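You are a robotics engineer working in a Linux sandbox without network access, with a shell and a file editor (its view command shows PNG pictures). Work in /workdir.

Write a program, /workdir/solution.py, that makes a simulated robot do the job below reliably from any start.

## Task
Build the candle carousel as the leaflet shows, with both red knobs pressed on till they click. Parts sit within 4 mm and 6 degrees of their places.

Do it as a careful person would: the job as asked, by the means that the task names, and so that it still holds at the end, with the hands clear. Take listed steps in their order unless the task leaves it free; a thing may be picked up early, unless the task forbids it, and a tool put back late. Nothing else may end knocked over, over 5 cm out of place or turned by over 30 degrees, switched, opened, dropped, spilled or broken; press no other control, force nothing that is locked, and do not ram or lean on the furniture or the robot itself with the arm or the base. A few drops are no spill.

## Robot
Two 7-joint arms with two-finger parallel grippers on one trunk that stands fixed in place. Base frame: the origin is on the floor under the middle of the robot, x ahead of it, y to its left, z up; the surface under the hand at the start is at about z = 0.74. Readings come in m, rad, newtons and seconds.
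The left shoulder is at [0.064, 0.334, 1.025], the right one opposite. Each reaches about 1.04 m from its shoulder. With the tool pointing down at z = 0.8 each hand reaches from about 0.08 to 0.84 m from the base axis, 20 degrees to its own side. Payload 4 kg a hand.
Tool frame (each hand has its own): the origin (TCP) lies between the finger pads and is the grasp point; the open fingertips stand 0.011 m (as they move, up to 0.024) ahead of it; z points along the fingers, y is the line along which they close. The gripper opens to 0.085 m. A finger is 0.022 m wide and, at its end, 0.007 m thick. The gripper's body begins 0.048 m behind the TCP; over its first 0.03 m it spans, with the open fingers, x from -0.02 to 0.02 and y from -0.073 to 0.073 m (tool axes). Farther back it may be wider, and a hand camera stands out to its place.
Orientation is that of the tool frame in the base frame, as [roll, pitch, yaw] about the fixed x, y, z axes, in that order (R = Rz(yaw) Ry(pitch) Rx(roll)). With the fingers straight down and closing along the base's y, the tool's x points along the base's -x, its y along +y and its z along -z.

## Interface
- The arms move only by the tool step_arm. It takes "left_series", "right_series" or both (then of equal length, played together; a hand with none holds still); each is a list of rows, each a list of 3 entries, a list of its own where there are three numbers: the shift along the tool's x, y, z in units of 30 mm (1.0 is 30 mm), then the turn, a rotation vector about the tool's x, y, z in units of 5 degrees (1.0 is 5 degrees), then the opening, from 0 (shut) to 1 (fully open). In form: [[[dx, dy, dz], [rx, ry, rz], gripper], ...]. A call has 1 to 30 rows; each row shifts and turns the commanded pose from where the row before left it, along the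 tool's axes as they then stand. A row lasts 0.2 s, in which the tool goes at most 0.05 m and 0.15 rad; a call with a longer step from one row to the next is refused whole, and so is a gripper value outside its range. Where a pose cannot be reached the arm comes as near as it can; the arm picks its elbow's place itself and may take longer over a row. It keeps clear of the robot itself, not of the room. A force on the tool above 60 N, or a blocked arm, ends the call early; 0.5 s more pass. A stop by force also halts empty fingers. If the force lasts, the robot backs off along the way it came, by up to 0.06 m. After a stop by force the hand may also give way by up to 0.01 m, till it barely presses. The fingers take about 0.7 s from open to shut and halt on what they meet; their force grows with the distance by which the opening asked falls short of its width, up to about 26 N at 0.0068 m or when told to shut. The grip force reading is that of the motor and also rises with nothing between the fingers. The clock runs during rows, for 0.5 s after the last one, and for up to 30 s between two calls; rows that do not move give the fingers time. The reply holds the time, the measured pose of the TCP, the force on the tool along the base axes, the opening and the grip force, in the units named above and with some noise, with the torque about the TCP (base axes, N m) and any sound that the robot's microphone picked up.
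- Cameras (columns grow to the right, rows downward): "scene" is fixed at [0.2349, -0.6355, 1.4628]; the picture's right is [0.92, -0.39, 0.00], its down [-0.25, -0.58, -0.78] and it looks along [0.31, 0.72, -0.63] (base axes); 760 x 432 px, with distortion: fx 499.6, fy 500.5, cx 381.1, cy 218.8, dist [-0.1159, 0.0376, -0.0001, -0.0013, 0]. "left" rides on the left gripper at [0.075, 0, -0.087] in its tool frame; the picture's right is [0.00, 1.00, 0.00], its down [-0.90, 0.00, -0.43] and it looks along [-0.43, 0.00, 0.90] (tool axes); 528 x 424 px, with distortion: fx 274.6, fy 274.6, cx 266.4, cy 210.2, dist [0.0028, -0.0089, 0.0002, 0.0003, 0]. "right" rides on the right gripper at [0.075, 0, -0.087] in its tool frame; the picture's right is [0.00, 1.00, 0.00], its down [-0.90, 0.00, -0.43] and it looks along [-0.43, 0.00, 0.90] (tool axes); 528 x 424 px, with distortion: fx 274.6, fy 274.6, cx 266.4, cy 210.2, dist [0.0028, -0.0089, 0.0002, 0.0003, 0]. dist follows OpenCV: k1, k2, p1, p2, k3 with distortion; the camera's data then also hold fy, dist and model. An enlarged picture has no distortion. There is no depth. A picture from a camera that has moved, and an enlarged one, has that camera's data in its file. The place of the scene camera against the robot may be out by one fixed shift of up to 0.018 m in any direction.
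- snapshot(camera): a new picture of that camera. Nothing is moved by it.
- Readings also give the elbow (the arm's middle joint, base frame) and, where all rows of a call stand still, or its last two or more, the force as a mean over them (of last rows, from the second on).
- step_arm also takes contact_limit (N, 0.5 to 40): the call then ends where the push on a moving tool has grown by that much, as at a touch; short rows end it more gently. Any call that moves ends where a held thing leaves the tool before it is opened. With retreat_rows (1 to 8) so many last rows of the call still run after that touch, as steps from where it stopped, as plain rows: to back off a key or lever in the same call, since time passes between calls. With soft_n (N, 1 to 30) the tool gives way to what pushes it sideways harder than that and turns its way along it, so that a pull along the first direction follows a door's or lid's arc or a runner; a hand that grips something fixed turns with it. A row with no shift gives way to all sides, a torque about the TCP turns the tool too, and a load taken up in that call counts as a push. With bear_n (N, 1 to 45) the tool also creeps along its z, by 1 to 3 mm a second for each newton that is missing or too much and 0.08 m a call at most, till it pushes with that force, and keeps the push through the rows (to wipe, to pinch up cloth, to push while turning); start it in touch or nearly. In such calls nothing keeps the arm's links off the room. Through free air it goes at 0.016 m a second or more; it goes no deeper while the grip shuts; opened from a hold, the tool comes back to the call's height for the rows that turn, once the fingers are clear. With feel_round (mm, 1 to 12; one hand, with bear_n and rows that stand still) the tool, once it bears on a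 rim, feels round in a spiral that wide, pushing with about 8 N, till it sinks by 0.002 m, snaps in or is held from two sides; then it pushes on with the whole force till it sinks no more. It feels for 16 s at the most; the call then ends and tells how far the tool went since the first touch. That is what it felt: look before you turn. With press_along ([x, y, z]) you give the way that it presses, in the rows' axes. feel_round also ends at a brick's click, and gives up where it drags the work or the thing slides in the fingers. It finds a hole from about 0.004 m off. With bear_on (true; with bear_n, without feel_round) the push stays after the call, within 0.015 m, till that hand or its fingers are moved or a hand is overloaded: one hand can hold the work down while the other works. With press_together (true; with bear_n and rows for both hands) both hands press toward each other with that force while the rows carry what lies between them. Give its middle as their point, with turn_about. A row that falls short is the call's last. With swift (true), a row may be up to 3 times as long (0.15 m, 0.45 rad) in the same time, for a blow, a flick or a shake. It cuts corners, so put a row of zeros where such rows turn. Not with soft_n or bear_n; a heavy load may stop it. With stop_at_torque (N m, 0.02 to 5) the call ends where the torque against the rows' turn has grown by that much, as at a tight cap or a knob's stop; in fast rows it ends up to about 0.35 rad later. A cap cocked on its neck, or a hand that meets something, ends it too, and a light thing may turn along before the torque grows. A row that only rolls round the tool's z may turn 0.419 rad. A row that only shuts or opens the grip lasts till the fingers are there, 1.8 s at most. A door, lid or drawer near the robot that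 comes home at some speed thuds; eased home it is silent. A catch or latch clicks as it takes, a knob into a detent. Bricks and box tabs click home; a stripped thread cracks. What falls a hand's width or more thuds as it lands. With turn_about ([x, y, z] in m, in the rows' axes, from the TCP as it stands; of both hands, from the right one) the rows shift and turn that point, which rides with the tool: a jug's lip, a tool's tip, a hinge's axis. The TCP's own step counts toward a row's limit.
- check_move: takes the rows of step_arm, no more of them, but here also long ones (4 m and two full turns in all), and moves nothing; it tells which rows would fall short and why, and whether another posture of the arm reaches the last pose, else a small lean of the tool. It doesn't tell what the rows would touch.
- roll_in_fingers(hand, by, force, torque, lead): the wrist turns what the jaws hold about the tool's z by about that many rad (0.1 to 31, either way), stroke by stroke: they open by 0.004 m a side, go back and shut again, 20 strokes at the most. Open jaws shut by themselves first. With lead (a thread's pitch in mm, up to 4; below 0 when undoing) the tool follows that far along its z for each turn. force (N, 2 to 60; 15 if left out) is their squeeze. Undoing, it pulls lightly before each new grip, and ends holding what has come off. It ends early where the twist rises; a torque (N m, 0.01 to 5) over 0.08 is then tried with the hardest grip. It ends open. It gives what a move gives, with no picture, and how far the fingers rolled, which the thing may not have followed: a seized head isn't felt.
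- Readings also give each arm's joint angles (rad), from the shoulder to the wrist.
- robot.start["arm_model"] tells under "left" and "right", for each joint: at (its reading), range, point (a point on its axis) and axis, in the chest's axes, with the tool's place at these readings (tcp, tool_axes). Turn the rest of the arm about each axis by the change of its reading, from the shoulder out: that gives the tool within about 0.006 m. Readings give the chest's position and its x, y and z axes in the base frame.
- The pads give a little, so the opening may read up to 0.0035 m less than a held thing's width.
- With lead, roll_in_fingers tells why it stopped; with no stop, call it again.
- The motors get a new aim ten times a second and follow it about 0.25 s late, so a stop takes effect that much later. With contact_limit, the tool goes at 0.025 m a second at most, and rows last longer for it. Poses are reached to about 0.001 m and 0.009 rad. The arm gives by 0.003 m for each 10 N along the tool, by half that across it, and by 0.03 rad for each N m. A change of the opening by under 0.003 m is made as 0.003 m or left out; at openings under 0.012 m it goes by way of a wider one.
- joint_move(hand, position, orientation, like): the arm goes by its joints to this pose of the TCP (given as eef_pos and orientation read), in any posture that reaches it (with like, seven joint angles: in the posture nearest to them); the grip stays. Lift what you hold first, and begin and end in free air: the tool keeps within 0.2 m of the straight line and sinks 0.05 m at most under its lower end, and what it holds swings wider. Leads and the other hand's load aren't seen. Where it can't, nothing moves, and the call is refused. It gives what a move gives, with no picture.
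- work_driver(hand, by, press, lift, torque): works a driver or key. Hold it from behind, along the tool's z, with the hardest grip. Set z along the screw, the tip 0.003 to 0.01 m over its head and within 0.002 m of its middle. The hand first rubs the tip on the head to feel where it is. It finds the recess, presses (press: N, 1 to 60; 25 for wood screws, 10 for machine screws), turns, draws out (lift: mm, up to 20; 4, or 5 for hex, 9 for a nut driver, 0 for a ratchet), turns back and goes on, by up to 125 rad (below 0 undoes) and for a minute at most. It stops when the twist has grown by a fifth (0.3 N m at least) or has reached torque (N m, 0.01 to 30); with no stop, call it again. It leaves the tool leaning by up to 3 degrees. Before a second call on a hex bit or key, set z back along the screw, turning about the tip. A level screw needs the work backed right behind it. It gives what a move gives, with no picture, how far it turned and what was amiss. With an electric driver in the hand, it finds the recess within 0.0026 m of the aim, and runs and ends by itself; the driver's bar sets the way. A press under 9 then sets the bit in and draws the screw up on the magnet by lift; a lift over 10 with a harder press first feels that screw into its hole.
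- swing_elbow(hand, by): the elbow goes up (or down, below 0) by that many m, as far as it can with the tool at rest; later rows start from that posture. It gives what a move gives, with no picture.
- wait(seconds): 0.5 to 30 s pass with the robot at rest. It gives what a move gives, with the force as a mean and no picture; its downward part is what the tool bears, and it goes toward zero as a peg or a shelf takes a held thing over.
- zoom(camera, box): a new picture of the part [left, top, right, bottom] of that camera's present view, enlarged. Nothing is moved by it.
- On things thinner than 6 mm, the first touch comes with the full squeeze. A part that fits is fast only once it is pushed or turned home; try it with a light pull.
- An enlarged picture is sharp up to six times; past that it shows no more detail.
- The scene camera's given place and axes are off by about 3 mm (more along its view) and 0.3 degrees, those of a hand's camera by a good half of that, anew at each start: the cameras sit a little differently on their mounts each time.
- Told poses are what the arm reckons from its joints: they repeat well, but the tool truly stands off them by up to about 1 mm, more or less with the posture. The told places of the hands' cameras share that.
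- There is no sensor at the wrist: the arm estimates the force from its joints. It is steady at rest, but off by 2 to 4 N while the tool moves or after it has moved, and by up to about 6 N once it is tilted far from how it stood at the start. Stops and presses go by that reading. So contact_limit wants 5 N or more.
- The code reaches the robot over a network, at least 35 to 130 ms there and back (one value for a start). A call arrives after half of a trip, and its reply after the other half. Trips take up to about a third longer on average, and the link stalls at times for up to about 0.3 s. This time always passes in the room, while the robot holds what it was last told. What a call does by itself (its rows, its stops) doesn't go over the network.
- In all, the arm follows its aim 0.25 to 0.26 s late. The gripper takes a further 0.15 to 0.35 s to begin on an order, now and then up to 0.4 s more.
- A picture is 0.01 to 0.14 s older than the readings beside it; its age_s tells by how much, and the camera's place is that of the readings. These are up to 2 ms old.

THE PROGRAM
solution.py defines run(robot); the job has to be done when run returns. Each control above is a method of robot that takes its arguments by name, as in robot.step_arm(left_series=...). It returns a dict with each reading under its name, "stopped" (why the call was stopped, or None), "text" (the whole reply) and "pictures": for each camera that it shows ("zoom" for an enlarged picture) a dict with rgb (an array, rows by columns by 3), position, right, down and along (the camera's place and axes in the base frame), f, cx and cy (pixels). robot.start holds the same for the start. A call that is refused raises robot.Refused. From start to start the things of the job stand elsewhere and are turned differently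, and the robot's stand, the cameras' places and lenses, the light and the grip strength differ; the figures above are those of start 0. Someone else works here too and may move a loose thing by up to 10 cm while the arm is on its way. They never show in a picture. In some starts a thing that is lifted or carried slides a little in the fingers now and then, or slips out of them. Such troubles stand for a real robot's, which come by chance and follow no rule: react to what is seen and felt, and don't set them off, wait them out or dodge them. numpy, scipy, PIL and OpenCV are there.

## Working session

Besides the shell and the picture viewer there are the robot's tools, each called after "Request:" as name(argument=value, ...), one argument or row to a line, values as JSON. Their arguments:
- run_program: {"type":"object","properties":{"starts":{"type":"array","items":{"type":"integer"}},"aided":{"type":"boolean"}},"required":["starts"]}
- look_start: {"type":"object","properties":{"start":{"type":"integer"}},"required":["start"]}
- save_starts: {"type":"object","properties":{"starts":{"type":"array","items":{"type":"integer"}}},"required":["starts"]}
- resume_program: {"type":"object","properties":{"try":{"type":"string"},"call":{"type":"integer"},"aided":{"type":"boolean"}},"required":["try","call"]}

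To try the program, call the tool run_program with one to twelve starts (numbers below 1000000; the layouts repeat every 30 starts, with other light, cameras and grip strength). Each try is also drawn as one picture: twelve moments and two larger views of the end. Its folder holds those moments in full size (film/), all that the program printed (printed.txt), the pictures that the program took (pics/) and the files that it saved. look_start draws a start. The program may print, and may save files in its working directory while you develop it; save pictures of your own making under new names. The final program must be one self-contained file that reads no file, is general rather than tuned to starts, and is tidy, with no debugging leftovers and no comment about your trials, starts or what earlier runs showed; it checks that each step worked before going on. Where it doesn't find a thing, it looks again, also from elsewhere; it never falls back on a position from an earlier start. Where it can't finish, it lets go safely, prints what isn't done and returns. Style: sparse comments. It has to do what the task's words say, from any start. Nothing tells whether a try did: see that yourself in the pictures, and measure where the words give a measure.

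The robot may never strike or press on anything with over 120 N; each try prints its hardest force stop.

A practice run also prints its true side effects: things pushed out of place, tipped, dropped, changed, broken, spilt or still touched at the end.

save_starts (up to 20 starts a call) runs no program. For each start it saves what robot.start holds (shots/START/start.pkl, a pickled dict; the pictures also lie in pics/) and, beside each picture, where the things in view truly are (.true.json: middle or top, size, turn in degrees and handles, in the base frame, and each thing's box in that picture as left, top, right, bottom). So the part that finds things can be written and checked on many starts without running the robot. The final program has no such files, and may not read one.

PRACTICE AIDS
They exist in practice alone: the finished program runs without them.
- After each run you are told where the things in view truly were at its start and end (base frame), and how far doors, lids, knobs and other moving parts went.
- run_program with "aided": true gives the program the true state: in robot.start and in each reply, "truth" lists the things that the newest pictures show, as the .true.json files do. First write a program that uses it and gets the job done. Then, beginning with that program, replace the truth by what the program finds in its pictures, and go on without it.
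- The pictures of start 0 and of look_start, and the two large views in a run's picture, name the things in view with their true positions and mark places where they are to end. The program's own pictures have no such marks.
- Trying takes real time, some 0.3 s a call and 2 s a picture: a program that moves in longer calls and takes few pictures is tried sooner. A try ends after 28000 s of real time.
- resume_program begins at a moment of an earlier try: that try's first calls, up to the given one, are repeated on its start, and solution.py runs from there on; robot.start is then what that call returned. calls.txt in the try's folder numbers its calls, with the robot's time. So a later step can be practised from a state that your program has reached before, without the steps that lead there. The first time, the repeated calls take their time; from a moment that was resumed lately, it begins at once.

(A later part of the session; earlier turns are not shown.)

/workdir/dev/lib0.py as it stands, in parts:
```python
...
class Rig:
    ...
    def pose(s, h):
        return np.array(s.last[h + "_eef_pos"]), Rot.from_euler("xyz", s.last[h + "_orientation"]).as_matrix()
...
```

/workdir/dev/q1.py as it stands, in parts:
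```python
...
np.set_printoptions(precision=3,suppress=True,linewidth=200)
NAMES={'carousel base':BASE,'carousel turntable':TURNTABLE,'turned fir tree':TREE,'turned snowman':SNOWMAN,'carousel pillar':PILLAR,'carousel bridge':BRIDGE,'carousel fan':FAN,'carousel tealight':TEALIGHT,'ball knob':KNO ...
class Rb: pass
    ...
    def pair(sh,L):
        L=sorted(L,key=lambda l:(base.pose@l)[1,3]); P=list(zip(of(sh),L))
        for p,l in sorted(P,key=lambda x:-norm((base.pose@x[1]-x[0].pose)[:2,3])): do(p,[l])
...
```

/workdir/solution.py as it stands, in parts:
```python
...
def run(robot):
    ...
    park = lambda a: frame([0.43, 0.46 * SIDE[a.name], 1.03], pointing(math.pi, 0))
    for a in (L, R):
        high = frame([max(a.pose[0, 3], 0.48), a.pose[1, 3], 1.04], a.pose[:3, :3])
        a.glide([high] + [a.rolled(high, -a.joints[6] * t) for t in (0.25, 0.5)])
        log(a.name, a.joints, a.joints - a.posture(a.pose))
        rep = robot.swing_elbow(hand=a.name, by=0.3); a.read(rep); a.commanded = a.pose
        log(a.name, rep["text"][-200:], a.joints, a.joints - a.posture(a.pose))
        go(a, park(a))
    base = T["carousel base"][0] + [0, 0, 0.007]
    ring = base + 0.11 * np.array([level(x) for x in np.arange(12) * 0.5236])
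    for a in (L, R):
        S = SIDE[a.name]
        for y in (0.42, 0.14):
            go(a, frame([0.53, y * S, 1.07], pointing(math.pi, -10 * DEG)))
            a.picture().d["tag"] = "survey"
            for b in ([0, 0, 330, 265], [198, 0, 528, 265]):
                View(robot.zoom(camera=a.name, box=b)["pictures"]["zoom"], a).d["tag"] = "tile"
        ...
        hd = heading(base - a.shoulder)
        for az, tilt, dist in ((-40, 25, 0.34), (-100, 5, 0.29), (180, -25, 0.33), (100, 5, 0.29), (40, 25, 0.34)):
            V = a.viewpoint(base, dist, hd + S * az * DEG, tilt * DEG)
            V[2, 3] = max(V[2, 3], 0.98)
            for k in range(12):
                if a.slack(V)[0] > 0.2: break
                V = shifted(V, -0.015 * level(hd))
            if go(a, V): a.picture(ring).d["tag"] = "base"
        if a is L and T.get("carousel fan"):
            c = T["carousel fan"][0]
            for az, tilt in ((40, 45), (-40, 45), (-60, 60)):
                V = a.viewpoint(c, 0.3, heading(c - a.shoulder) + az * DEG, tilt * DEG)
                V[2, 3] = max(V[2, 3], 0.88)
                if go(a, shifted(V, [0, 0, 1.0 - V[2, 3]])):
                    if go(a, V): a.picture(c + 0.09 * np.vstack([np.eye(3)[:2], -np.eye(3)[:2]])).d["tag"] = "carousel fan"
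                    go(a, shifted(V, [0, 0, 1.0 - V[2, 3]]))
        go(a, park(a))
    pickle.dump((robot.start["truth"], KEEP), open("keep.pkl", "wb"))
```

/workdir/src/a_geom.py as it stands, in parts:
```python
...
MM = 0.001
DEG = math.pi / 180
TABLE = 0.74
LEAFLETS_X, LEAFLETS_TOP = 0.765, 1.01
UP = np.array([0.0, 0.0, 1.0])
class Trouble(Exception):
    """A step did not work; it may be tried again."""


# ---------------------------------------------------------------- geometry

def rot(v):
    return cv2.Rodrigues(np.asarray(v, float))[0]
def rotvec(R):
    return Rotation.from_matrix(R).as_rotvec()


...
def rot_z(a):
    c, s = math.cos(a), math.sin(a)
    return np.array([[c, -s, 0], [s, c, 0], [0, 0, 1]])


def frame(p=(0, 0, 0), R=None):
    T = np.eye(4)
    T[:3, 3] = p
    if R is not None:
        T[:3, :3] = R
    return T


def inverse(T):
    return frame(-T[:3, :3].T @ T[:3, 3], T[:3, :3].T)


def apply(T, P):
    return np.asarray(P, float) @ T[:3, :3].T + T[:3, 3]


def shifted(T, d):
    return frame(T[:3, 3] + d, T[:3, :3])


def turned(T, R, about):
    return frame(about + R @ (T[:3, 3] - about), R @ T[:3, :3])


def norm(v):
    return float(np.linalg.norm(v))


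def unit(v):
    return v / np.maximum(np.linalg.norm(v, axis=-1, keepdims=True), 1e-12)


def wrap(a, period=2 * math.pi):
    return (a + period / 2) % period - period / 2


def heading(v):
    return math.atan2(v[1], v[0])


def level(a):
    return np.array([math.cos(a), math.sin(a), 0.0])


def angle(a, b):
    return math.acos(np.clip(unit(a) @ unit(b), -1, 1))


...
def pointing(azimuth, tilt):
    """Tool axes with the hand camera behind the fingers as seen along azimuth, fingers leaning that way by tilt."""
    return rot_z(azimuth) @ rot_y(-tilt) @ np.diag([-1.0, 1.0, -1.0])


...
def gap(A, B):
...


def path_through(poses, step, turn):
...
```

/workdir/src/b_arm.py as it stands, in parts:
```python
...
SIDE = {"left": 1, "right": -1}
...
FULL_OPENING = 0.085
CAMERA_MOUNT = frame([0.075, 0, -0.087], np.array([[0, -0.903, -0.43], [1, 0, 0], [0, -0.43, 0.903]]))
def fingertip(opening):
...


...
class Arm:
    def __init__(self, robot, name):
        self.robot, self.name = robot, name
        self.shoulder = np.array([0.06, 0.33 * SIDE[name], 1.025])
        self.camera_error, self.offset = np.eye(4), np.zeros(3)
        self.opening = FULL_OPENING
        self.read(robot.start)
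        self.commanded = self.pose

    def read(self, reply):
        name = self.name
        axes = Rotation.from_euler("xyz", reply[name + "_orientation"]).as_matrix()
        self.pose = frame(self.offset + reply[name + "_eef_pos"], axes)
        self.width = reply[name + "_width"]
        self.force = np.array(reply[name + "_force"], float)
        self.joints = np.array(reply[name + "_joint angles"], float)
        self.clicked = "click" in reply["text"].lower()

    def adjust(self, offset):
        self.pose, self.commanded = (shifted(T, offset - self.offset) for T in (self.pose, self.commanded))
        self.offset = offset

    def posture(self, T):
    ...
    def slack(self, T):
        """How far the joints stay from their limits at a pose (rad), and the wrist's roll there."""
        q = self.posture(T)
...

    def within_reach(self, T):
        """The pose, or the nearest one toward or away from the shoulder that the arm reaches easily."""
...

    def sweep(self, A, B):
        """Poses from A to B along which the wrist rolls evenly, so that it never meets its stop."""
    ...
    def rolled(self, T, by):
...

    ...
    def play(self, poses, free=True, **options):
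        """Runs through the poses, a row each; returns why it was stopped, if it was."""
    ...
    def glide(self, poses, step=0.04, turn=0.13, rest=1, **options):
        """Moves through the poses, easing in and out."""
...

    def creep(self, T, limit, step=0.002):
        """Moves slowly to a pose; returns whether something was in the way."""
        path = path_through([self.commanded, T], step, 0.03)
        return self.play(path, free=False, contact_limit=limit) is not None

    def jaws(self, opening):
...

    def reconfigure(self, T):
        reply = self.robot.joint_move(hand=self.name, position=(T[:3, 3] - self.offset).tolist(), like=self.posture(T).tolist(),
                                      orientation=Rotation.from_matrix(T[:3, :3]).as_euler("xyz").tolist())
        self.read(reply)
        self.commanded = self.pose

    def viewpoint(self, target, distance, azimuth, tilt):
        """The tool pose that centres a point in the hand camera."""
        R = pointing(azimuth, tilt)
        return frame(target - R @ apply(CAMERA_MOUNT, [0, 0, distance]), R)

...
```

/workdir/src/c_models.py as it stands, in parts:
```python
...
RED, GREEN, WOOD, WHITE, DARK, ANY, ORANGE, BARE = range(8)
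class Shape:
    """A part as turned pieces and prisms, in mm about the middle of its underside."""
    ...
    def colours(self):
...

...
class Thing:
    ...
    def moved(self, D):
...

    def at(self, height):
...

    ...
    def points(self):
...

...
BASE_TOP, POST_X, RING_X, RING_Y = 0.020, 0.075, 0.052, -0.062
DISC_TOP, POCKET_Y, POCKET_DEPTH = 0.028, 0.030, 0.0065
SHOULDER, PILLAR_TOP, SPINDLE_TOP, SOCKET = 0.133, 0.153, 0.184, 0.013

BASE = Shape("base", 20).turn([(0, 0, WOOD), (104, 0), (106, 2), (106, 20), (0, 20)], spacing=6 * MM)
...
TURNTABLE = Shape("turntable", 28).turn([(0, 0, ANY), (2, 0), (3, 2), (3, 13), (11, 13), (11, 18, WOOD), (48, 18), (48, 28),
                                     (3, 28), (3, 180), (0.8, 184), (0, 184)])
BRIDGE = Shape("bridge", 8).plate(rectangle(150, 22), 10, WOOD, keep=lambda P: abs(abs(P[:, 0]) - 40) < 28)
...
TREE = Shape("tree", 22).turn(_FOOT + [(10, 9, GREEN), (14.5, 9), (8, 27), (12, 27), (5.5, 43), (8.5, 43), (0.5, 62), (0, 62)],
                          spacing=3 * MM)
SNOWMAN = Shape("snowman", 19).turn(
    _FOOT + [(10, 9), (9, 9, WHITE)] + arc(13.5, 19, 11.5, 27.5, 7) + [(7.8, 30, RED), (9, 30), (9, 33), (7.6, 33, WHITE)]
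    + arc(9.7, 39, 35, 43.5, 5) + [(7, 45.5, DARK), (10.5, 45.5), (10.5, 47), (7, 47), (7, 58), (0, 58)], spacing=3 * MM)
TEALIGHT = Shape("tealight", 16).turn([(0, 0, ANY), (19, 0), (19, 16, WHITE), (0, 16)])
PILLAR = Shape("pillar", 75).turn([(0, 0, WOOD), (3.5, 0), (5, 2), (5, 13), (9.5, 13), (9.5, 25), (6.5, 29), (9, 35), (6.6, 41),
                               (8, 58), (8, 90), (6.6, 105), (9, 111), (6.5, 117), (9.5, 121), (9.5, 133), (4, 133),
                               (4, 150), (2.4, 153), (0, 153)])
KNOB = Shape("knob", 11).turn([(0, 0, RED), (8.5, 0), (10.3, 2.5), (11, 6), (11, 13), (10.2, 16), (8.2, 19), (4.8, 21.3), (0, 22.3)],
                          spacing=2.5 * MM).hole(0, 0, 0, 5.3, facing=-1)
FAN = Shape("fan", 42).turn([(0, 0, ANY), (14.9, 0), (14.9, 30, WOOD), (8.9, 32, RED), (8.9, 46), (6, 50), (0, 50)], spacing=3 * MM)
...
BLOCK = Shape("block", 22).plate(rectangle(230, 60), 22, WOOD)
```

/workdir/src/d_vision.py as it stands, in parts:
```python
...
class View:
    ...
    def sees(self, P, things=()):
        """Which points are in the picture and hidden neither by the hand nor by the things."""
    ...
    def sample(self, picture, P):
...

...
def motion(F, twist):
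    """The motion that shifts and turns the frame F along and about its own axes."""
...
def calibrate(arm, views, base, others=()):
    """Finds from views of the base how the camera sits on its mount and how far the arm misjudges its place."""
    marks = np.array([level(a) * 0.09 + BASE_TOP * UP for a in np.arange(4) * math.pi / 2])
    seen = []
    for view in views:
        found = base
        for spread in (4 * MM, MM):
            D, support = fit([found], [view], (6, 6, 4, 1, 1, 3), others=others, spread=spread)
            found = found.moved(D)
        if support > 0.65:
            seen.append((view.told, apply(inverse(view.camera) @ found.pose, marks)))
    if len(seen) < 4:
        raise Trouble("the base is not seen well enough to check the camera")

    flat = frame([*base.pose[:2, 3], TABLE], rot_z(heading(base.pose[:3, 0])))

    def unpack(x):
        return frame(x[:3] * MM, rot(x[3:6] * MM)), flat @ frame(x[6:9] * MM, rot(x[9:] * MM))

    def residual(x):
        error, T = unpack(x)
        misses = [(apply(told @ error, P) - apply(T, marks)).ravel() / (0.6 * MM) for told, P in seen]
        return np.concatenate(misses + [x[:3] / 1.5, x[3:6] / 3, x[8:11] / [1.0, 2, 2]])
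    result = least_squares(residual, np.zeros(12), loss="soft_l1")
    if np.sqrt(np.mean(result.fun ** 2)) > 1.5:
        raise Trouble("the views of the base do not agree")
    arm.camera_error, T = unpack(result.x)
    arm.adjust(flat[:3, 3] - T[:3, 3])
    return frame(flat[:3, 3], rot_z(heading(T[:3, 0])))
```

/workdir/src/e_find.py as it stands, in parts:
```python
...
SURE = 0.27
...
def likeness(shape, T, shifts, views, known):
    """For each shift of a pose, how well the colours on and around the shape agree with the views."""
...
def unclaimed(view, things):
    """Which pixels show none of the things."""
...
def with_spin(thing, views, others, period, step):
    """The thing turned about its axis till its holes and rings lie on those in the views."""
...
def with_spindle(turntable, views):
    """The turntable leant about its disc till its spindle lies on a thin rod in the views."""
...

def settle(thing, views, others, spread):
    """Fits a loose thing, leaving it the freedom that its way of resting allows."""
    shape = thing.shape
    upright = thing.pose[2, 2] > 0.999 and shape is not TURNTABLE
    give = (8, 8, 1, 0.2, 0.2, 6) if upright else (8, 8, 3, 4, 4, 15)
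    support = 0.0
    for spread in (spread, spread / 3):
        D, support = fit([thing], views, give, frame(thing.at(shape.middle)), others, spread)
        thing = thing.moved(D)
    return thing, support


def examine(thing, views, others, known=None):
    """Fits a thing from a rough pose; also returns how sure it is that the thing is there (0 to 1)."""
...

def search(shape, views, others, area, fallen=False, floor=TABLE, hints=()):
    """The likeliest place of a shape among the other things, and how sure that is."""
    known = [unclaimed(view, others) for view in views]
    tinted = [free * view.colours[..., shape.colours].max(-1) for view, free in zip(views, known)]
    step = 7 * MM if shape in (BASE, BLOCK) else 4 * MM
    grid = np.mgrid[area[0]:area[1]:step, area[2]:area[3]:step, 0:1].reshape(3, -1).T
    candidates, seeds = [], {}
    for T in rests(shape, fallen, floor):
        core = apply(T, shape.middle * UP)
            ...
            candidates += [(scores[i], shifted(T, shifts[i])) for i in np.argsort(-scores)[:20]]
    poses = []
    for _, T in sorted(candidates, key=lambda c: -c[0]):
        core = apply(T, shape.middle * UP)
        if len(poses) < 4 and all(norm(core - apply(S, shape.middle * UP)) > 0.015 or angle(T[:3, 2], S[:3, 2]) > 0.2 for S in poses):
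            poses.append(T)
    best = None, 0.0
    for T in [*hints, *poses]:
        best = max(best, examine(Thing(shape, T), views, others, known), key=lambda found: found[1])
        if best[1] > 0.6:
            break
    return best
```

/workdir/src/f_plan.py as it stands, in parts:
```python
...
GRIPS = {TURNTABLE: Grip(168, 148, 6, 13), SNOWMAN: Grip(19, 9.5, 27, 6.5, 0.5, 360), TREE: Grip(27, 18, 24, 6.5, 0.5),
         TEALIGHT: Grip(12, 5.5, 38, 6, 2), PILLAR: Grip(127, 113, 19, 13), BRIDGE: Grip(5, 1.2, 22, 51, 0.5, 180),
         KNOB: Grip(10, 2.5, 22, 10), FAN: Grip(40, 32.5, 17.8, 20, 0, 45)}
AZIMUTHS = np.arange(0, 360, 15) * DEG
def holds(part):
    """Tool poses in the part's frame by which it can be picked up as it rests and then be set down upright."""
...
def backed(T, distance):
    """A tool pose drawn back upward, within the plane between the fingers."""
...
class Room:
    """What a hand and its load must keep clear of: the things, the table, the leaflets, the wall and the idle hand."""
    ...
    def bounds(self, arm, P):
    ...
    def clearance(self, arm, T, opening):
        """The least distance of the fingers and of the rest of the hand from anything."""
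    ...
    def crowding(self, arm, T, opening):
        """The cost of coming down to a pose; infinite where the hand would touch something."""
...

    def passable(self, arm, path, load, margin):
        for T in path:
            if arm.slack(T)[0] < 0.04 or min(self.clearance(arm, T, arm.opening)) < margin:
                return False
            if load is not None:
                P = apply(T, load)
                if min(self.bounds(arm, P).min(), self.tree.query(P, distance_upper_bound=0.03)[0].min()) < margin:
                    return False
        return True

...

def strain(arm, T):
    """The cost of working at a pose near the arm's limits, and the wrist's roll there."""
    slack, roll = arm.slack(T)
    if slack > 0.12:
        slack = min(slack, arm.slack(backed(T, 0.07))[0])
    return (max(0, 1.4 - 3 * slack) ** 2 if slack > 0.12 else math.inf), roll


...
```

```bash
cd /workdir; python3 - <<'E'
p='/workdir/src/f_plan.py'; s=open(p).read()
old=s[s.index("    def passable(self"):s.index("def strain(arm")]
new='''    def leeway(self, arm, T, load):
        least = min(self.clearance(arm, T, arm.opening if load is None else arm.width))
        if load is not None:
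            P = apply(T, load)
            least = min(least, self.bounds(arm, P).min(), self.tree.query(P, distance_upper_bound=0.03)[0].min())
        return least

    def route(self, arm, goal, lowest, load=None):
        """Legs that lead up, across and down to the goal; load: points of what is held, in the tool frame."""
        start = arm.commanded
        ends = [(T[:2, 3], min(2 * MM, self.leeway(arm, T, load) - MM)) for T in (start, goal)]

        def passable(path):
            return all(arm.slack(T)[0] > 0.03 and self.leeway(arm, T, load) >
                       min(14 * MM, *(margin + 0.4 * norm(T[:2, 3] - end) for end, margin in ends)) for T in path)
        for height in np.arange(lowest, max(lowest, 1.12) + MM, 0.02):
            A, B = (arm.within_reach(shifted(T, max(0, height - T[2, 3]) * UP)) for T in (start, goal))
            if passable(path_through([start, A], 0.02, 0.1) + path_through([goal, B], 0.02, 0.1)):
                direct = arm.sweep(A, B)
                for detour in (0, 0.07, 0.14):
                    bulge = detour * np.sin(np.linspace(0, math.pi, len(direct) + 1)[1:])
                    across = [shifted(T, [-out, 0, 0]) for T, out in zip(direct, bulge)]
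                    if passable(across):
                        return [A], across, [goal]
        raise Trouble(f"the {arm.name} hand finds no free way")


'''
s=s.replace(old,new)
open(p,'w').write(s)

p='/workdir/src/e_find.py'; s=open(p).read()
old=s[s.index("def settle("):s.index("def search(")]
new='''def with_nose(snowman, view, others):
    """The snowman turned till its nose, which points along its -y, lies on the orange in a view from above."""
    spins = np.arange(0, 360, 2) * DEG
    P = apply(snowman.pose, [[r * MM * level(a - math.pi / 2) + NOSE * UP for r in (11, 11.5, 12, 12.5)] for a in spins])
    orange = view.sample(view.colours[..., ORANGE], P).mean(1) * view.sees(P[:, -1], others)
    if orange.max() < 0.2:
        raise Trouble("the snowman's nose is not seen")
    off = wrap(spins - spins[orange.argmax()])
    spin = spins[orange.argmax()] + np.average(off, weights=orange * (abs(off) < 20 * DEG))
    return Thing(SNOWMAN, snowman.pose @ frame(R=rot_z(spin)))


def settle(thing, views, others, spread=4 * MM, give=None):
    """Fits a loose thing, leaving it the freedom that its way of resting allows."""
    upright = thing.pose[2, 2] > 0.9999 and thing.shape is not TURNTABLE
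    give = give or ((8, 8, 0.01, 0.001, 0.001, 6) if upright else (8, 8, 2, 4, 4, 15))
    support = 0.0
    for spread in (spread, spread / 3):
        D, support = fit([thing], views, give, frame(thing.at(thing.shape.middle)), others, spread)
        thing = thing.moved(D)
    return thing, support


def verify(thing, views, others, known=None, **options):
    """Fits a thing from near its pose; also returns how sure it is that the thing is there (0 to 1)."""
    thing, support = settle(thing, views, others, **options)
    known = known or [unclaimed(view, others) for view in views]
    return thing, support * likeness(thing.shape, thing.pose, np.zeros((1, 3)), views, known)[0]


def oriented(thing, views, others):
    """A thing found by its colour, turned the way that its finer features show."""
    if thing.shape is TURNTABLE:
        return with_spin(with_spindle(thing, views), views, others, math.pi, 12 * DEG)
    if thing.shape is BASE:
        return with_spin(settle(thing, views, others)[0], views, others, 2 * math.pi, 5 * DEG)
    return thing


'''
s=s.replace(old,new)
s=s.replace("best = max(best, examine(Thing(shape, T), views, others, known), key=lambda found: found[1])",
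"best = max(best, verify(oriented(Thing(shape, T), views, others), views, others, known), key=lambda found: found[1])")
open(p,'w').write(s)
p='/workdir/src/c_models.py'; s=open(p).read()
s=s.replace("SHOULDER, PILLAR_TOP, SPINDLE_TOP, SOCKET = 0.133, 0.153, 0.184, 0.013","SHOULDER, SPINDLE_TOP, SOCKET, NOSE = 0.133, 0.184, 0.013, 0.040\nBRIDGE_TOP, BLOCK_TOP, HUB_DEPTH = 0.010, 0.022, 0.020")
open(p,'w').write(s)
E
cat > src/g_build.py <<'E'


# ---------------------------------------------------------------- the workplace

KIT = (FAN, BLOCK, TURNTABLE, PILLAR, PILLAR, BRIDGE, TEALIGHT, TEALIGHT, SNOWMAN, TREE, KNOB, KNOB)
BLOCK_HOLES = {TURNTABLE: (-0.06, 0.06), PILLAR: (-0.09, -0.03, 0.03, 0.09)}
TABLE_WIDTH, CRUISE = 1.2, 1.0


class Lost(Trouble):
    """Something is not where it was thought to be."""


def surround(point, radius):
    return point + radius * np.vstack([np.eye(3), -np.eye(3)])


class Workplace:
    """Knows where the things are, keeps that up to date and moves the hands among them."""

    def __init__(self, robot):
        self.robot = robot
        self.arms = [Arm(robot, name) for name in SIDE]
        self.loose, self.built = [], []
        self.edge = 0.62

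    @property
    def base(self):
        return self.built[0]

    def others(self, *things):
        return [thing for thing in self.built + self.loose if thing not in things]

    def room(self, *without):
        return Room(self.others(*without), self.edge - 0.025)

    @staticmethod
    def parking(arm):
        return frame([0.43, 0.46 * SIDE[arm.name], 1.03], pointing(math.pi, 0))

    def ready(self):
        """Brings the elbows up and the hands to their parking places."""
        for arm in self.arms:
            high = frame([max(arm.pose[0, 3], 0.48), arm.pose[1, 3], 1.04], arm.pose[:3, :3])
            arm.glide([high] + [arm.rolled(high, -arm.joints[6] * share) for share in (0.25, 0.5)])
            arm.raise_elbow()
            arm.glide(arm.sweep(arm.commanded, self.parking(arm)))

    def park(self, arm):
        if max(gap(arm.commanded, self.parking(arm))) > 0.03:
            self.drive(arm, self.parking(arm))

    def drive(self, arm, goal, part=None):
        load = None if part is None else apply(inverse(arm.pose), part.points[::3])
        for leg in self.room(part).route(arm, goal, CRUISE if part is None else arm.commanded[2, 3], load):
            if len(leg) > 1 or max(gap(arm.commanded, leg[0])) > MM:
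                arm.move(leg, step=0.04 if part is None else 0.03)
        if max(gap(arm.pose, goal) / np.array([0.006, 0.05])) > 1:
            raise Trouble(f"the {arm.name} hand falls short of its place")

    def travel(self, arm, goal, part=None):
        self.park(self.arms[1 - self.arms.index(arm)])
        self.drive(arm, goal, part)

    def overview(self, x=0.53, tilt=-10 * DEG, places=(0.42, 0.14)):
        views = []
        for arm in sorted(self.arms, key=lambda a: -gap(a.commanded, self.parking(a))[0]):
            arm.opening = FULL_OPENING
            for y in places:
                self.travel(arm, arm.within_reach(frame([x, y * SIDE[arm.name], 1.07], pointing(math.pi, tilt))))
                views.append(arm.picture())
        return views

    def read_table(self, views):
        """Takes the table's colour in each camera and finds its left edge, where the wall stands."""
        grid = np.mgrid[0.42:0.75:0.01, -0.33:0.9:0.005, TABLE:1].transpose(1, 2, 3, 0)[:, :, 0]
        inner = grid[grid[..., 1] < 0.55]
        for arm in self.arms:
            tones = [view.sample(view.logs, inner[view.sees(inner)]) for view in views if view.arm is arm]
            arm.table_colour = np.median(np.vstack(tones), axis=0)
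        shown = sum(view.sample(view.clear, grid).sum(0) for view in views)
        bare = sum(view.sample(view.clear * view.colours[..., BARE], grid).sum(0) for view in views)
        self.edge = max(0.6, grid[0, bare > 0.5 * shown + 1, 1].max(initial=0))

    def locate(self, shape, views, others, thorough):
        area = (0.385, LEAFLETS_X, self.edge - TABLE_WIDTH, self.edge)
        hints = [frame(apply(block.pose, [x, 0, BLOCK_TOP - SOCKET]))
                 for block in others if block.shape is BLOCK for x in BLOCK_HOLES.get(shape, ())]
        found = [search(shape, views, others, area, hints=hints)]
        if thorough and found[0][1] < 0.5:
            found.append(search(shape, views, others, area, fallen=True))
            if self.built:
                x, y = self.base.pose[:2, 3]
                found.append(search(shape, views, others, (x - 0.1, x + 0.1, y - 0.1, y + 0.1), True, TABLE + BASE_TOP))
        thing, sure = max(found, key=lambda f: f[1])
        return thing if sure > SURE else None

    def first_survey(self):
        views = self.overview()
        self.read_table(views)
        base = self.locate(BASE, views, [], False)
        if base is None:
            views += self.overview(0.6, 0.0, (0.3, 0.0))
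            base = self.locate(BASE, views, [], False)
        if base is None:
            raise Trouble("the base is not seen")
        self.built = [base]
        self.loose = []
        for arm in self.arms[::-1]:
            base.pose = calibrate(arm, self.circle(arm), base)
        self.loose = [Thing(shape, frame([0, 0, -1])) for shape in KIT]
        self.survey(views)

    def circle(self, arm):
        """Pictures of the base from all round."""
        middle, views = self.base.at(BASE_TOP), []
        ahead = heading(middle - arm.shoulder)
        for azimuth, tilt, distance in ((180, -25, 0.33), (100, 5, 0.29), (40, 25, 0.34), (0, 10, 0.36), (-40, 25, 0.34), (-100, 5, 0.29)):
            T = arm.viewpoint(middle, distance, ahead + SIDE[arm.name] * azimuth * DEG, tilt * DEG)
            T = arm.within_reach(shifted(T, max(0, CRUISE - T[2, 3]) * UP))
            try:
                self.travel(arm, T)
            except Trouble:
                continue
            views.append(arm.picture(self.base.points))
        return views

    def survey(self, views=None):
        """Looks over the whole table and finds again whatever has moved."""
        views = views or self.overview()
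        if self.track(views, self.loose) < 0.4:
            base = self.locate(BASE, views, [], False)
            if base is None:
                raise Lost("the base is not seen")
            self.shift(self.built, base.pose @ inverse(self.base.pose))
            self.track(views, [])
        missing = []
        for thing in self.loose:
            found, sure = verify(thing, views, self.others(thing))
            thing.pose = found.pose
            if sure < SURE:
                missing.append(thing)
        for further in (None, (0.6, 0.0, (0.3, 0.0)), (0.45, -30 * DEG, (0.5, 0.25))):
            if further and any(thing.shape is not BLOCK for thing in missing):
                views += self.overview(*further)
            for thing in list(missing):
                found = self.locate(thing.shape, views, self.others(*missing), len(missing) < 4 or further)
                if found:
                    thing.pose = found.pose
                    missing.remove(thing)
        for thing in missing:
            thing.pose = frame([0, 0, -1])

    @staticmethod
    def shift(things, D):
        for thing in things:
            thing.pose = D @ thing.pose

    def track(self, views, others):
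        """Fits all that is built to the views; returns the share of its outline that they bear out."""
        self.shift(self.built, frame((TABLE - self.base.pose[2, 3]) * UP))
        D, support = fit(self.built, views, (3, 3, 1, 0.001, 0.001, 2), others=others, spread=2.5 * MM)
        if support > 0.4:
            self.shift(self.built, D)
        return support

    def look_down(self, thing, point, height):
        """A picture of a thing from straight above one of its points."""
        room, options = self.room(), []
        for arm in self.arms:
            for R in (pointing(azimuth, tilt * DEG) for azimuth in AZIMUTHS[::2] for tilt in (-25, -10, 5)):
                T = frame(point + height * UP - R @ CAMERA_MOUNT[:3, 3], R)
                effort, roll = strain(arm, T)
                if effort < math.inf:
                    options.append((effort + room.crowding(arm, T, FULL_OPENING) + 0.05 * abs(roll - arm.joints[6])
                                    + gap(arm.commanded, T)[0], arm, T))
        cost, arm, T = min(options, key=lambda option: option[0], default=(math.inf, None, None))
        if cost == math.inf:
            raise Trouble(f"the {thing.shape.name} cannot be seen from above")
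        arm.opening = FULL_OPENING
        self.travel(arm, T)
        return self.confirm(arm, thing)

    def confirm(self, arm, thing, **options):
        """Checks in a close picture that a thing is where it was thought to be, and corrects its pose."""
        view = arm.picture(np.vstack([thing.points, surround(thing.at(thing.shape.middle), 0.035)]))
        found, sure = verify(thing, [view], self.others(thing), **options)
        if sure < SURE:
            raise Lost(f"the {thing.shape.name} is not where it was expected")
        thing.pose = found.pose
        return view


# ---------------------------------------------------------------- handling

TOUCH = 7
MISSES = np.array([[0, 0], [0, 0], [1.5, 0], [-1.5, 0], [0, 1.5], [0, -1.5]]) * MM


class Handler(Workplace):
    """Picks parts up and seats them."""

    def above(self, part, T):
        """A grasping pose drawn back till the fingers are clear of the part."""
        return backed(T, part.points[:, 2].max() - T[2, 3] + 0.042)

    def grasp(self, arm, part, hold):
        grip, expected = GRIPS[part.shape], part.pose
        arm.opening = grip.opening
        self.travel(arm, self.above(part, part.pose @ hold))
        if part in self.loose:
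            self.confirm(arm, part)
        T = part.pose @ hold
        if gap(T, expected @ hold)[0] > 5 * MM and self.room(part).crowding(arm, T, grip.opening) == math.inf:
            raise Trouble(f"the {part.shape.name} has moved")
        arm.move([self.above(part, T)])
        if arm.creep(backed(T, 6 * MM), TOUCH, 5 * MM) or arm.creep(T, TOUCH):
            if gap(arm.pose, T)[0] > 3 * MM:
                self.let_go(arm, part)
                raise Lost(f"something is in the way of the fingers at the {part.shape.name}")
            arm.move([backed(arm.pose, 1.2 * MM)])
        arm.jaws(0.0)
        if not -4.5 * MM < arm.width - grip.width < 3 * MM or arm.width < 3 * MM:
            self.let_go(arm, part)
            raise Lost(f"the fingers missed the {part.shape.name}")
        contact = apply(inverse(arm.pose), part.at(grip.height))
        part.pose = shifted(part.pose, -contact[1] * arm.pose[:3, 1])
        arm.held, arm.hold = part, inverse(arm.pose) @ part.pose

    def let_go(self, arm, part):
        arm.held = None
        arm.jaws(GRIPS[part.shape].opening)
        arm.glide([backed(arm.commanded, 0.012)], step=0.01, rest=0)
        arm.glide([self.above(part, arm.commanded)], step=0.02)

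    def measure(self, arm, carrier, seat):
        """Finds in one picture how the held part sits in the fingers and where its seat is."""
        part = arm.held
        view = arm.picture(np.vstack([part.points, surround(seat[:3, 3], 0.045)]))
        others = self.others(part)
        pads = frame(apply(arm.pose, [0, 0, fingertip(arm.width) - 8 * MM]), arm.pose[:3, :3])
        best = part, 0.0
        for slide, tip in [(0, 0)] + [(s, t) for s in (0, 5, 10) for t in (0, 6, -6, 12, -12)][1:]:
            found = part.moved(motion(pads, np.array([0, 0, 0, 0, tip * DEG, 0])))
            found.pose = shifted(found.pose, -slide * MM * UP)
            for spread in (3 * MM, MM):
                D, support = fit([found], [view], (1.5, 0.7, 1.5, 0.5, 2, 1.5), pads, others, spread)
                found = found.moved(D)
            if support > best[1] + 0.05:
                best = found, support
            if best[1] > 0.65:
                break
        if best[1] > 0.35:
            part.pose = best[0].pose
            arm.hold = inverse(arm.pose) @ part.pose
        if carrier in self.built and self.track([view], self.loose) < 0.4:
            raise Lost("the carousel is not where it was")
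        if carrier.shape is TURNTABLE:
            riders = self.riders()
            self.shift(riders, fit(riders, [view], (0.5, 0.5, 0.7, 0.3, 0.3, 4), others=self.others(*riders))[0])

    def riders(self):
        """The turntable and what stands on it."""
        return [thing for thing in self.built if thing.shape in (TURNTABLE, SNOWMAN, TREE)]

    def lower(self, arm, carrier, local, entry):
        """Brings the held part over its seat on the carrier and lowers it in."""
        part = arm.held
        grip = GRIPS[part.shape]

        def aim(height):
            return shifted(carrier.pose @ local @ inverse(arm.hold), height * UP)
        self.travel(arm, aim(entry + 0.022), part)
        self.measure(arm, carrier, carrier.pose @ local)
        for miss in MISSES:
            if strain(arm, aim(0))[0] == math.inf or min(self.room(part).clearance(arm, aim(2 * MM), arm.width)) < -MM:
                raise Trouble(f"the {part.shape.name} has slid too far in the fingers")
            arm.move([aim(entry + 7 * MM)], step=0.02)
            self.measure(arm, carrier, carrier.pose @ local)
            forward = unit(arm.pose[:3, 0] * [1, 1, 0])
            aside = miss[0] * forward + miss[1] * np.cross(UP, forward)
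            arm.move([shifted(aim(entry + 3 * MM), aside)])
            arm.creep(shifted(aim(grip.drop), aside), TOUCH, 1.5 * MM)
            short = arm.pose[2, 3] - aim(grip.drop)[2, 3]
            if short < max(2.5 * MM, 0.3 * min(entry, 0.013)) or (part.shape in (KNOB, FAN) and short < 0.6 * entry):
                return
            arm.move([shifted(arm.commanded, (entry + 4 * MM - short) * UP)], step=0.01)
        raise Trouble(f"the {part.shape.name} does not go into its place")

    def press(self, arm):
        """Pushes straight down, harder and harder, till there is a click."""
        start, unloaded = arm.commanded, arm.force[2]
        for depth in np.arange(1, 16) * 2 * MM:
            stopped = arm.play(path_through([arm.commanded, shifted(start, -depth * UP)], MM, 1), free=False)
            if arm.clicked or stopped or abs(arm.force[2] - unloaded) > 46:
                break
        clicked = arm.clicked
        arm.play(path_through([arm.commanded, arm.pose], 2 * MM, 1), free=False)
        return clicked

    def carry(self, part, move, carrier, local, entry):
        arm, origin = move.arm, part.pose
        self.grasp(arm, part, move.hold)
        try:
            arm.move([backed(arm.commanded, 0.015)], step=0.01, rest=0)
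            arm.move([shifted(arm.commanded, 0.02 * UP)], step=0.02)
            self.lower(arm, carrier, local, entry)
        except Trouble:
            if arm.held:
                self.put_back(arm, origin)
            raise
        if part.shape is KNOB and carrier in self.built:
            self.press(arm)
        part.pose = carrier.pose @ local
        self.let_go(arm, part)

    def put_back(self, arm, origin):
        part, T = arm.held, origin @ inverse(arm.hold)
        self.travel(arm, backed(T, 0.03), part)
        arm.creep(T, TOUCH)
        self.let_go(arm, part)


# ---------------------------------------------------------------- the build

FLOOR = Thing(Shape("table", 0), np.eye(4))
TRIES = 6


class Builder(Handler):
    def build(self):
        self.ready()
        self.persist(self.first_survey)
        foot, shoulder = BASE_TOP - SOCKET, BASE_TOP - SOCKET + SHOULDER
        self.fit_all(TURNTABLE, [(0, 0, foot)])
        self.persist(self.read_pockets)
        for shape, side in ((SNOWMAN, -1), (TREE, 1)):
            self.persist(self.fit_figure, self.parts(shape)[0], side)
        self.persist(self.spin, 0.0)
        self.fit_all(TEALIGHT, [(side * RING_X, RING_Y, BASE_TOP) for side in (-1, 1)])
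        self.fit_all(PILLAR, [(side * POST_X, 0, foot) for side in (-1, 1)])
        self.fit_all(BRIDGE, [(0, 0, shoulder)])
        self.fit_all(KNOB, [(side * POST_X, 0, shoulder + BRIDGE_TOP) for side in (-1, 1)])
        self.fit_all(FAN, [(0, 0, foot + SPINDLE_TOP - HUB_DEPTH)])

    def persist(self, step, *arguments):
        """Tries a step several times, looking over the table again where something was lost."""
        self.tried = []
        lost = False
        for remaining in reversed(range(TRIES)):
            try:
                if lost:
                    self.survey()
                return step(*arguments)
            except Trouble as trouble:
                print(f"{trouble}{'; trying again' if remaining else ''}")
                if not remaining or any(arm.held for arm in self.arms):
                    raise
                lost = isinstance(trouble, Lost) and bool(self.loose)

    def parts(self, shape):
        return [thing for thing in self.loose if thing.shape is shape]

    def fit_all(self, shape, places):
        """Pairs like parts with their places from right to left, and does the longer carry first."""
        places = sorted(places, key=lambda p: apply(self.base.pose, p)[1])
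        pairs = zip(sorted(self.parts(shape), key=lambda part: part.pose[1, 3]), places)
        for part, place in sorted(pairs, key=lambda pair: -norm(apply(self.base.pose, pair[1]) - pair[0].pose[:3, 3])):
            self.persist(self.fit_part, part, frame(place))

    def choose(self, part, goals, extra=lambda goal: 0.0, ignore=()):
        """A single grasp that takes a part to one of the goals; where there is none, the part is first moved into the open."""
        if part.pose[2, 3] < 0:
            raise Lost(f"the {part.shape.name} is not seen")

        def cost(arm, hold, goal):
            return extra(goal) + sum(arm is move.arm and gap(hold, move.hold)[1] < 0.5 for move in self.tried)
        room = self.room(part, *ignore)
        move = plan(self.arms, part, goals, room, extra=cost)
        if move is None or (part.shape is SNOWMAN and part.pose[2, 2] < 0.9):
            self.relay(part, goals, room)
            return None
        self.tried.append(move)
        return move

    def relay(self, part, goals, room):
        if part.shape not in (TURNTABLE, PILLAR):
            spots = np.mgrid[0.47:0.66:0.02, self.edge - TABLE_WIDTH + 0.12:self.edge - 0.12:0.02, TABLE:1].reshape(3, -1).T
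            space = cKDTree(room.points[:, :2]).query(spots[:, :2])[0] - np.ptp(part.shape.skin[:, 0]) / 2
            merit = np.minimum(space, 0.08) - 0.08 * np.linalg.norm(spots - part.pose[:3, 3], axis=1) - (space < 0.02)
            for _ in range(8):
                spot, best = spots[merit.argmax()], merit.max()
                merit[np.linalg.norm(spots - spot, axis=1) < 0.07] = -1
                stands = [frame(spot, rot_z(a - math.pi / 2)) for a in GRIPS[part.shape].spins]
                move = best > -0.5 and plan(self.arms, part, stands, self.room(part))
                if move and plan(self.arms, Thing(part.shape, stands[move.goal]), goals, room):
                    self.carry(part, move, FLOOR, stands[move.goal], 0.0)
                    self.confirm(move.arm, part)
                    return
        raise Lost(f"there is no way to take hold of the {part.shape.name}")

    def seat(self, part, move, carrier, local):
        """Carries a part to its place and checks that it sits there."""
        self.carry(part, move, carrier, local, GRIPS[part.shape].entry)
        self.confirm(move.arm, part, spread=3 * MM, give=(2, 2, 2, 2, 2, 4))
        goal, middle = carrier.pose @ local, part.shape.middle
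        if norm(part.at(middle) - apply(goal, middle * UP)) > 3 * MM or angle(part.pose[:3, 2], UP) > 5 * DEG:
            raise Trouble(f"the {part.shape.name} does not sit right")
        part.pose = goal
        self.loose.remove(part)
        self.built.append(part)

    def fit_part(self, part, place):
        places, move = [place @ frame(R=rot_z(a)) for a in GRIPS[part.shape].spins], None
        for _ in range(2):
            move = move or self.choose(part, [self.base.pose @ T for T in places])
        if move is None:
            raise Trouble(f"the {part.shape.name} is out of reach")
        self.seat(part, move, self.base, places[move.goal])

    def read_pockets(self):
        turntable = self.riders()[0]
        view = self.look_down(turntable, turntable.at(DISC_TOP) - [0.03, 0, 0], 0.33)
        others = self.others(turntable)
        found = with_spin(turntable, [view], others, math.pi, 6 * DEG)
        found, _ = settle(found, [view], others, give=(1, 1, 1, 0.3, 0.3, 6))
        turntable.pose = frame(self.base.at(BASE_TOP - SOCKET), rot_z(heading(found.pose[:3, 0])))

    def fit_figure(self, part, side):
        """Turns the figure's pocket toward a hand, which has to lean to keep off the spindle, and sets the figure in."""
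        turntable, move = self.riders()[0], None
        places = [frame([0, side * POCKET_Y, DISC_TOP - POCKET_DEPTH], rot_z(a)) for a in GRIPS[part.shape].spins]
        turns = AZIMUTHS if len(places) == 1 else AZIMUTHS[::2]
        options = [(turn, place) for turn in turns for place in places]
        for _ in range(2):
            if move is None:
                if part.shape is SNOWMAN and part.pose[2, 2] > 0.9:
                    view = self.look_down(part, part.at(NOSE), 0.2)
                    part.pose = with_nose(part, view, self.others(part)).pose
                goals = [turntable.pose @ frame(R=rot_z(turn)) @ place for turn, place in options]
                move = self.choose(part, goals, lambda goal: 0.15 * (options[goal][0] != 0), self.riders()[1:])
        if move is None:
            raise Trouble(f"the {part.shape.name} is out of reach")
        turn, place = options[move.goal]
        self.spin(heading(turntable.pose[:3, 0]) + turn - heading(self.base.pose[:3, 0]))
        self.seat(part, move, turntable, place)

    def spin(self, yaw):
        """Turns the turntable by its spindle till it stands at an angle to the base."""
        riders = self.riders()
        turntable = riders[0]
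        for _ in range(3):
            goal = self.base.pose @ frame((BASE_TOP - SOCKET) * UP, rot_z(yaw))
            if gap(turntable.pose, goal)[1] < 2 * DEG:
                return
            ways = [hold for hold in holds(turntable) if hold[2, 2] < -0.999]
            move = plan(self.arms, turntable, [goal], self.room(turntable), ways)
            if move is None:
                raise Trouble("the spindle is out of reach")
            arm, before = move.arm, turntable.pose
            self.grasp(arm, turntable, move.hold)
            arm.held = None
            arm.move(arm.sweep(arm.commanded, frame(arm.commanded[:3, 3], (goal @ move.hold)[:3, :3])), turn=0.1)
            turntable.pose = before
            self.shift(riders, goal @ inverse(before))
            self.let_go(arm, turntable)
            view = arm.picture(surround(turntable.at(DISC_TOP), 0.07))
            D, support = fit(riders, [view], (1, 1, 1, 0.001, 0.001, 8), others=self.others(*riders), spread=3 * MM)
            if support < 0.4:
                raise Lost("the turntable is not as expected")
            self.shift(riders, turned(np.eye(4), rot_z(heading(D[:3, 0])), turntable.at(0)))
        raise Trouble("the turntable does not stay turned")

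    def withdraw(self):
        for arm in self.arms:
            self.park(arm)


def run(robot):
    builder = Builder(robot)
    try:
        builder.build()
    except (Trouble, robot.Refused) as trouble:
        print("Not finished:", trouble)
    builder.withdraw()
E
python3 - <<'E'
p='/workdir/src/b_arm.py'; s=open(p).read()
s=s.replace('''        self.opening = FULL_OPENING
        self.read(robot.start)''','''        self.opening = FULL_OPENING
        self.held = self.hold = self.table_colour = None
        self.read(robot.start)''')
s=s.replace('''        self.clicked = "click" in reply["text"].lower()
''','''        self.clicked = "click" in reply["text"].lower()
        if self.held and self.width < self.held_width / 2:
            self.held = None
        if self.held:
            self.held.pose = self.pose @ self.hold
''')
s=s.replace('''    def creep(self, T, limit, step=0.002):''','''    def move(self, poses, **options):
        """Glides through free air."""
        load = self.held
        stopped = self.glide(poses, **options)
        if load and not self.held:
            raise Lost(f"the {load.shape.name} has slipped out of the fingers")
        if stopped:
            raise Lost(f"the {self.name} hand was stopped: {stopped}")

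    def creep(self, T, limit, step=0.002):''')
old=s[s.index("    def reconfigure"):s.index("    def viewpoint")]
s=s.replace(old,'''    def raise_elbow(self):
        self.read(self.robot.swing_elbow(hand=self.name, by=0.3))
        self.commanded = self.pose

''')
s=s.replace("self.width < self.held_width / 2","self.width < GRIPS[self.held.shape].width / 2")
open(p,'w').write(s)
p='/workdir/src/a_geom.py'; s=open(p).read()
s=s.replace('''may be tried again."""
''','''may be tried again."""


class Lost(Trouble):
    """Something is not where it was thought to be."""
''')
open(p,'w').write(s)
p='/workdir/src/g_build.py'; s=open(p).read()
s=s.replace('''class Lost(Trouble):
    """Something is not where it was thought to be."""


''','')
open(p,'w').write(s)
E
cat > dev/hooks.py <<'E'


# ======== development hooks
import builtins, pickle, time, traceback
_log = open("log.txt", "w")
np.set_printoptions(precision=1, suppress=True, linewidth=220)
G = dict(clock=0.0, truth=[], calls=0, B=None, text="")
KEEP = []
NAMES = {'carousel base': BASE, 'carousel turntable': TURNTABLE, 'turned fir tree': TREE, 'turned snowman': SNOWMAN, 'carousel pillar': PILLAR,
         'carousel bridge': BRIDGE, 'carousel fan': FAN, 'carousel tealight': TEALIGHT, 'ball knob': KNOB, 'spindle block': BLOCK}
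def log(*a): builtins.print("%6.1f #%d" % (G["clock"], G["calls"]), *a, file=_log, flush=True)
def print(*a): log("PRINT", *a); builtins.print(*a)
class Spy:
    def __init__(s, r): s.r = r; s.start = r.start; s.Refused = r.Refused
    def __getattr__(s, n):
        f = getattr(s.r, n)
        def call(**k):
            rep = f(**k); G["calls"] += 1; G["clock"] = rep.get("clock", G["clock"]); G["rep"] = rep
            if n == "zoom": G["truth"] = rep.get("truth") or []
            extra = [l for l in rep["text"].split("\n") if not l.startswith(("clock", "left_", "right_", "chest"))] if n != "zoom" else []
            if rep.get("stopped") or any(l.strip() for l in extra): log("   reply", n, rep.get("stopped"), "|", " / ".join(extra)[:400])
            return rep
        return call
def vs_truth(t):
    mid = t.at(t.shape.edges[:, 2].max() / 2)
    c = [x for x in G["truth"] if NAMES.get(x["name"]) is t.shape]
    if not c: return ""
    x = min(c, key=lambda x: norm(mid - x["centre"]))
    return "truth d%s tilt %.1f/%d yaw %.0f/%.0f" % ((mid - x["centre"]) * 1000, angle(t.pose[:3, 2], UP) / DEG, x["tilt"], heading(t.pose[:3, 0]) / DEG, x["yaw"])
_picture = Arm.picture
def picture(self, points=None):
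    v = _picture(self, points); B = G["B"]
    v.k = dict(pic=dict(rgb=cv2.imencode(".png", v.rgb)[1], f=v.f, centre=v.centre, told=v.told), hand=self.name, pose=self.pose, width=self.width, n=G["calls"],
               clock=G["clock"], truth=G["truth"], tag=sys._getframe(1).f_code.co_name, arm=self)
    KEEP.append(v.k); G["view"] = v; note(v)
    return v
def note(v):
    B = G["B"]; a = v.arm
    v.k.update(cal=(a.camera_error, a.offset, a.table_colour), held=a.held and (B.built + B.loose).index(a.held),
               nbuilt=len(B.built), things=[(t.shape.name, t.pose) for t in B.built + B.loose])
import sys
Arm.picture = picture
def wrapm(cls, name, after=None, before=None):
    f = getattr(cls, name)
    def g(self, *a, **k):
        st = before(self, *a, **k) if before else None
        try: r = f(self, *a, **k)
        except Trouble as e:
            log("   !", name, e); raise
        if after: after(self, r, st, *a, **k)
        return r
    setattr(cls, name, g)
_fit = fit
def fit(*a, **k):
    D, s = _fit(*a, **k); G.setdefault("sups", []).append(round(s, 2)); return D, s
_verify = verify
def verify(*a, **k):
    t, s = _verify(*a, **k); G["sure"] = s; return t, s
_plan = plan
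def plan(arms, part, *a, **k):
    t0 = time.process_time(); m = _plan(arms, part, *a, **k)
    log("plan", part.shape.name, m and "%s tilt %.0f cost %.2f goal %d" % (m.arm.name, math.asin(-m.hold[2, 0]) / DEG, m.cost, m.goal), "cpu %.1f" % (time.process_time() - t0))
    return m
def b_confirm(s, arm, thing, **k): G["sups"] = []; return thing.pose
def a_confirm(s, r, st, arm, thing, **k):
    note(r); m = thing.shape.middle * UP
    log("  confirm", thing.shape.name, "sure %.2f" % G["sure"], G["sups"], "moved", (thing.at(thing.shape.middle) - apply(st, m)) * 1000, "%.1f deg" % (gap(st, thing.pose)[1] / DEG), vs_truth(thing))
wrapm(Workplace, "confirm", a_confirm, b_confirm)
def b_measure(s, arm, carrier, seat): G["sups"] = []; return arm.hold, carrier.pose
def a_measure(s, r, st, arm, carrier, seat):
    note(G["view"]); p = arm.held; h = GRIPS[p.shape].height * UP
    seat = carrier.pose @ inverse(st[1]) @ seat
    log("  measure", p.shape.name, G["sups"], "in hand", (apply(arm.hold, h) - apply(st[0], h)) * 1000, rotvec(arm.hold[:3, :3] @ st[0][:3, :3].T) / DEG,
        "carrier", (carrier.pose - st[1])[:3, 3] * 1000, "%.1f" % (wrap(heading(carrier.pose[:3, 0]) - heading(st[1][:3, 0])) / DEG),
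        "off seat", (p.pose - seat)[:3, 3] * 1000, vs_truth(p), "| carrier", vs_truth(carrier) if carrier is not FLOOR else "")
wrapm(Handler, "measure", a_measure, b_measure)
def a_survey(s, r, st, *a):
    for t in s.built + s.loose: log("  survey", t.shape.name, t.pose[:3, 3] * 1000, "tilt %.0f" % (angle(t.pose[:3, 2], UP) / DEG))
    log("  edge", s.edge)
wrapm(Workplace, "survey", a_survey)
def a_cal(s, r, st):
    for a in s.arms: log("  cal", a.name, a.camera_error[:3, 3] * 1000, rotvec(a.camera_error[:3, :3]) * 1000, a.offset * 1000)
wrapm(Workplace, "first_survey", a_cal)
wrapm(Arm, "creep", lambda s, r, st, T, *a, **k: log("  creep", r, "off", (s.pose - T)[:3, 3] * 1000, "dF", s.force - st), lambda s, *a, **k: s.force)
wrapm(Arm, "jaws", lambda s, r, st, o: log("  jaws %.1f -> %.1f" % (o * 1000, s.width * 1000), "dF", s.force - st), lambda s, *a, **k: s.force)
wrapm(Handler, "press", lambda s, r, st, arm: log("  press", r, (arm.pose - st)[:3, 3] * 1000, arm.force), lambda s, arm: arm.pose)
wrapm(Workplace, "drive", lambda s, r, st, arm, goal, part=None: log("  drive", arm.name, goal[:3, 3] * 1000, "err", (arm.pose - goal)[:3, 3] * 1000, "%.1f deg" % (gap(arm.pose, goal)[1] / DEG), "dq7 %.2f" % (arm.joints[6] - arm.slack(goal)[1])) if VERBOSE else None)
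wrapm(Builder, "seat", lambda s, r, st, part, *a: log("SEATED", part.shape.name))
wrapm(Builder, "spin", lambda s, r, st, yaw: log("SPUN %.0f" % (yaw / DEG), vs_truth(s.riders()[0])))
_with_nose = with_nose
def with_nose(*a):
    t = _with_nose(*a); log("  nose", vs_truth(t)); return t
_init = Workplace.__init__
def init(self, robot): _init(self, robot); G["B"] = self
Workplace.__init__ = init
VERBOSE = True
_run = run
def run(robot):
    try: _run(Spy(robot))
    except Exception: log(traceback.format_exc()); builtins.print("CRASH", traceback.format_exc()[-300:])
    for k in KEEP:
        a = k.pop("arm")
        if k["tag"] in ("overview", "circle"): k["cal"] = (a.camera_error, a.offset, a.table_colour)
    pickle.dump(KEEP, open("keep.pkl", "wb"))
    log("END cpu %.0f" % time.process_time())
E
cat > mk.sh <<'E'
#!/bin/bash
cd /workdir
if [ "$1" = final ]; then cat src/*.py > solution.py; else cat src/*.py dev/hooks.py > solution.py; fi
python3 -m py_compile solution.py && python3 -m pyflakes solution.py 2>/dev/null | grep -v redefinition | head
E
chmod +x mk.sh; ./mk.sh; wc -l solution.py
```

```text
1584 solution.py
```

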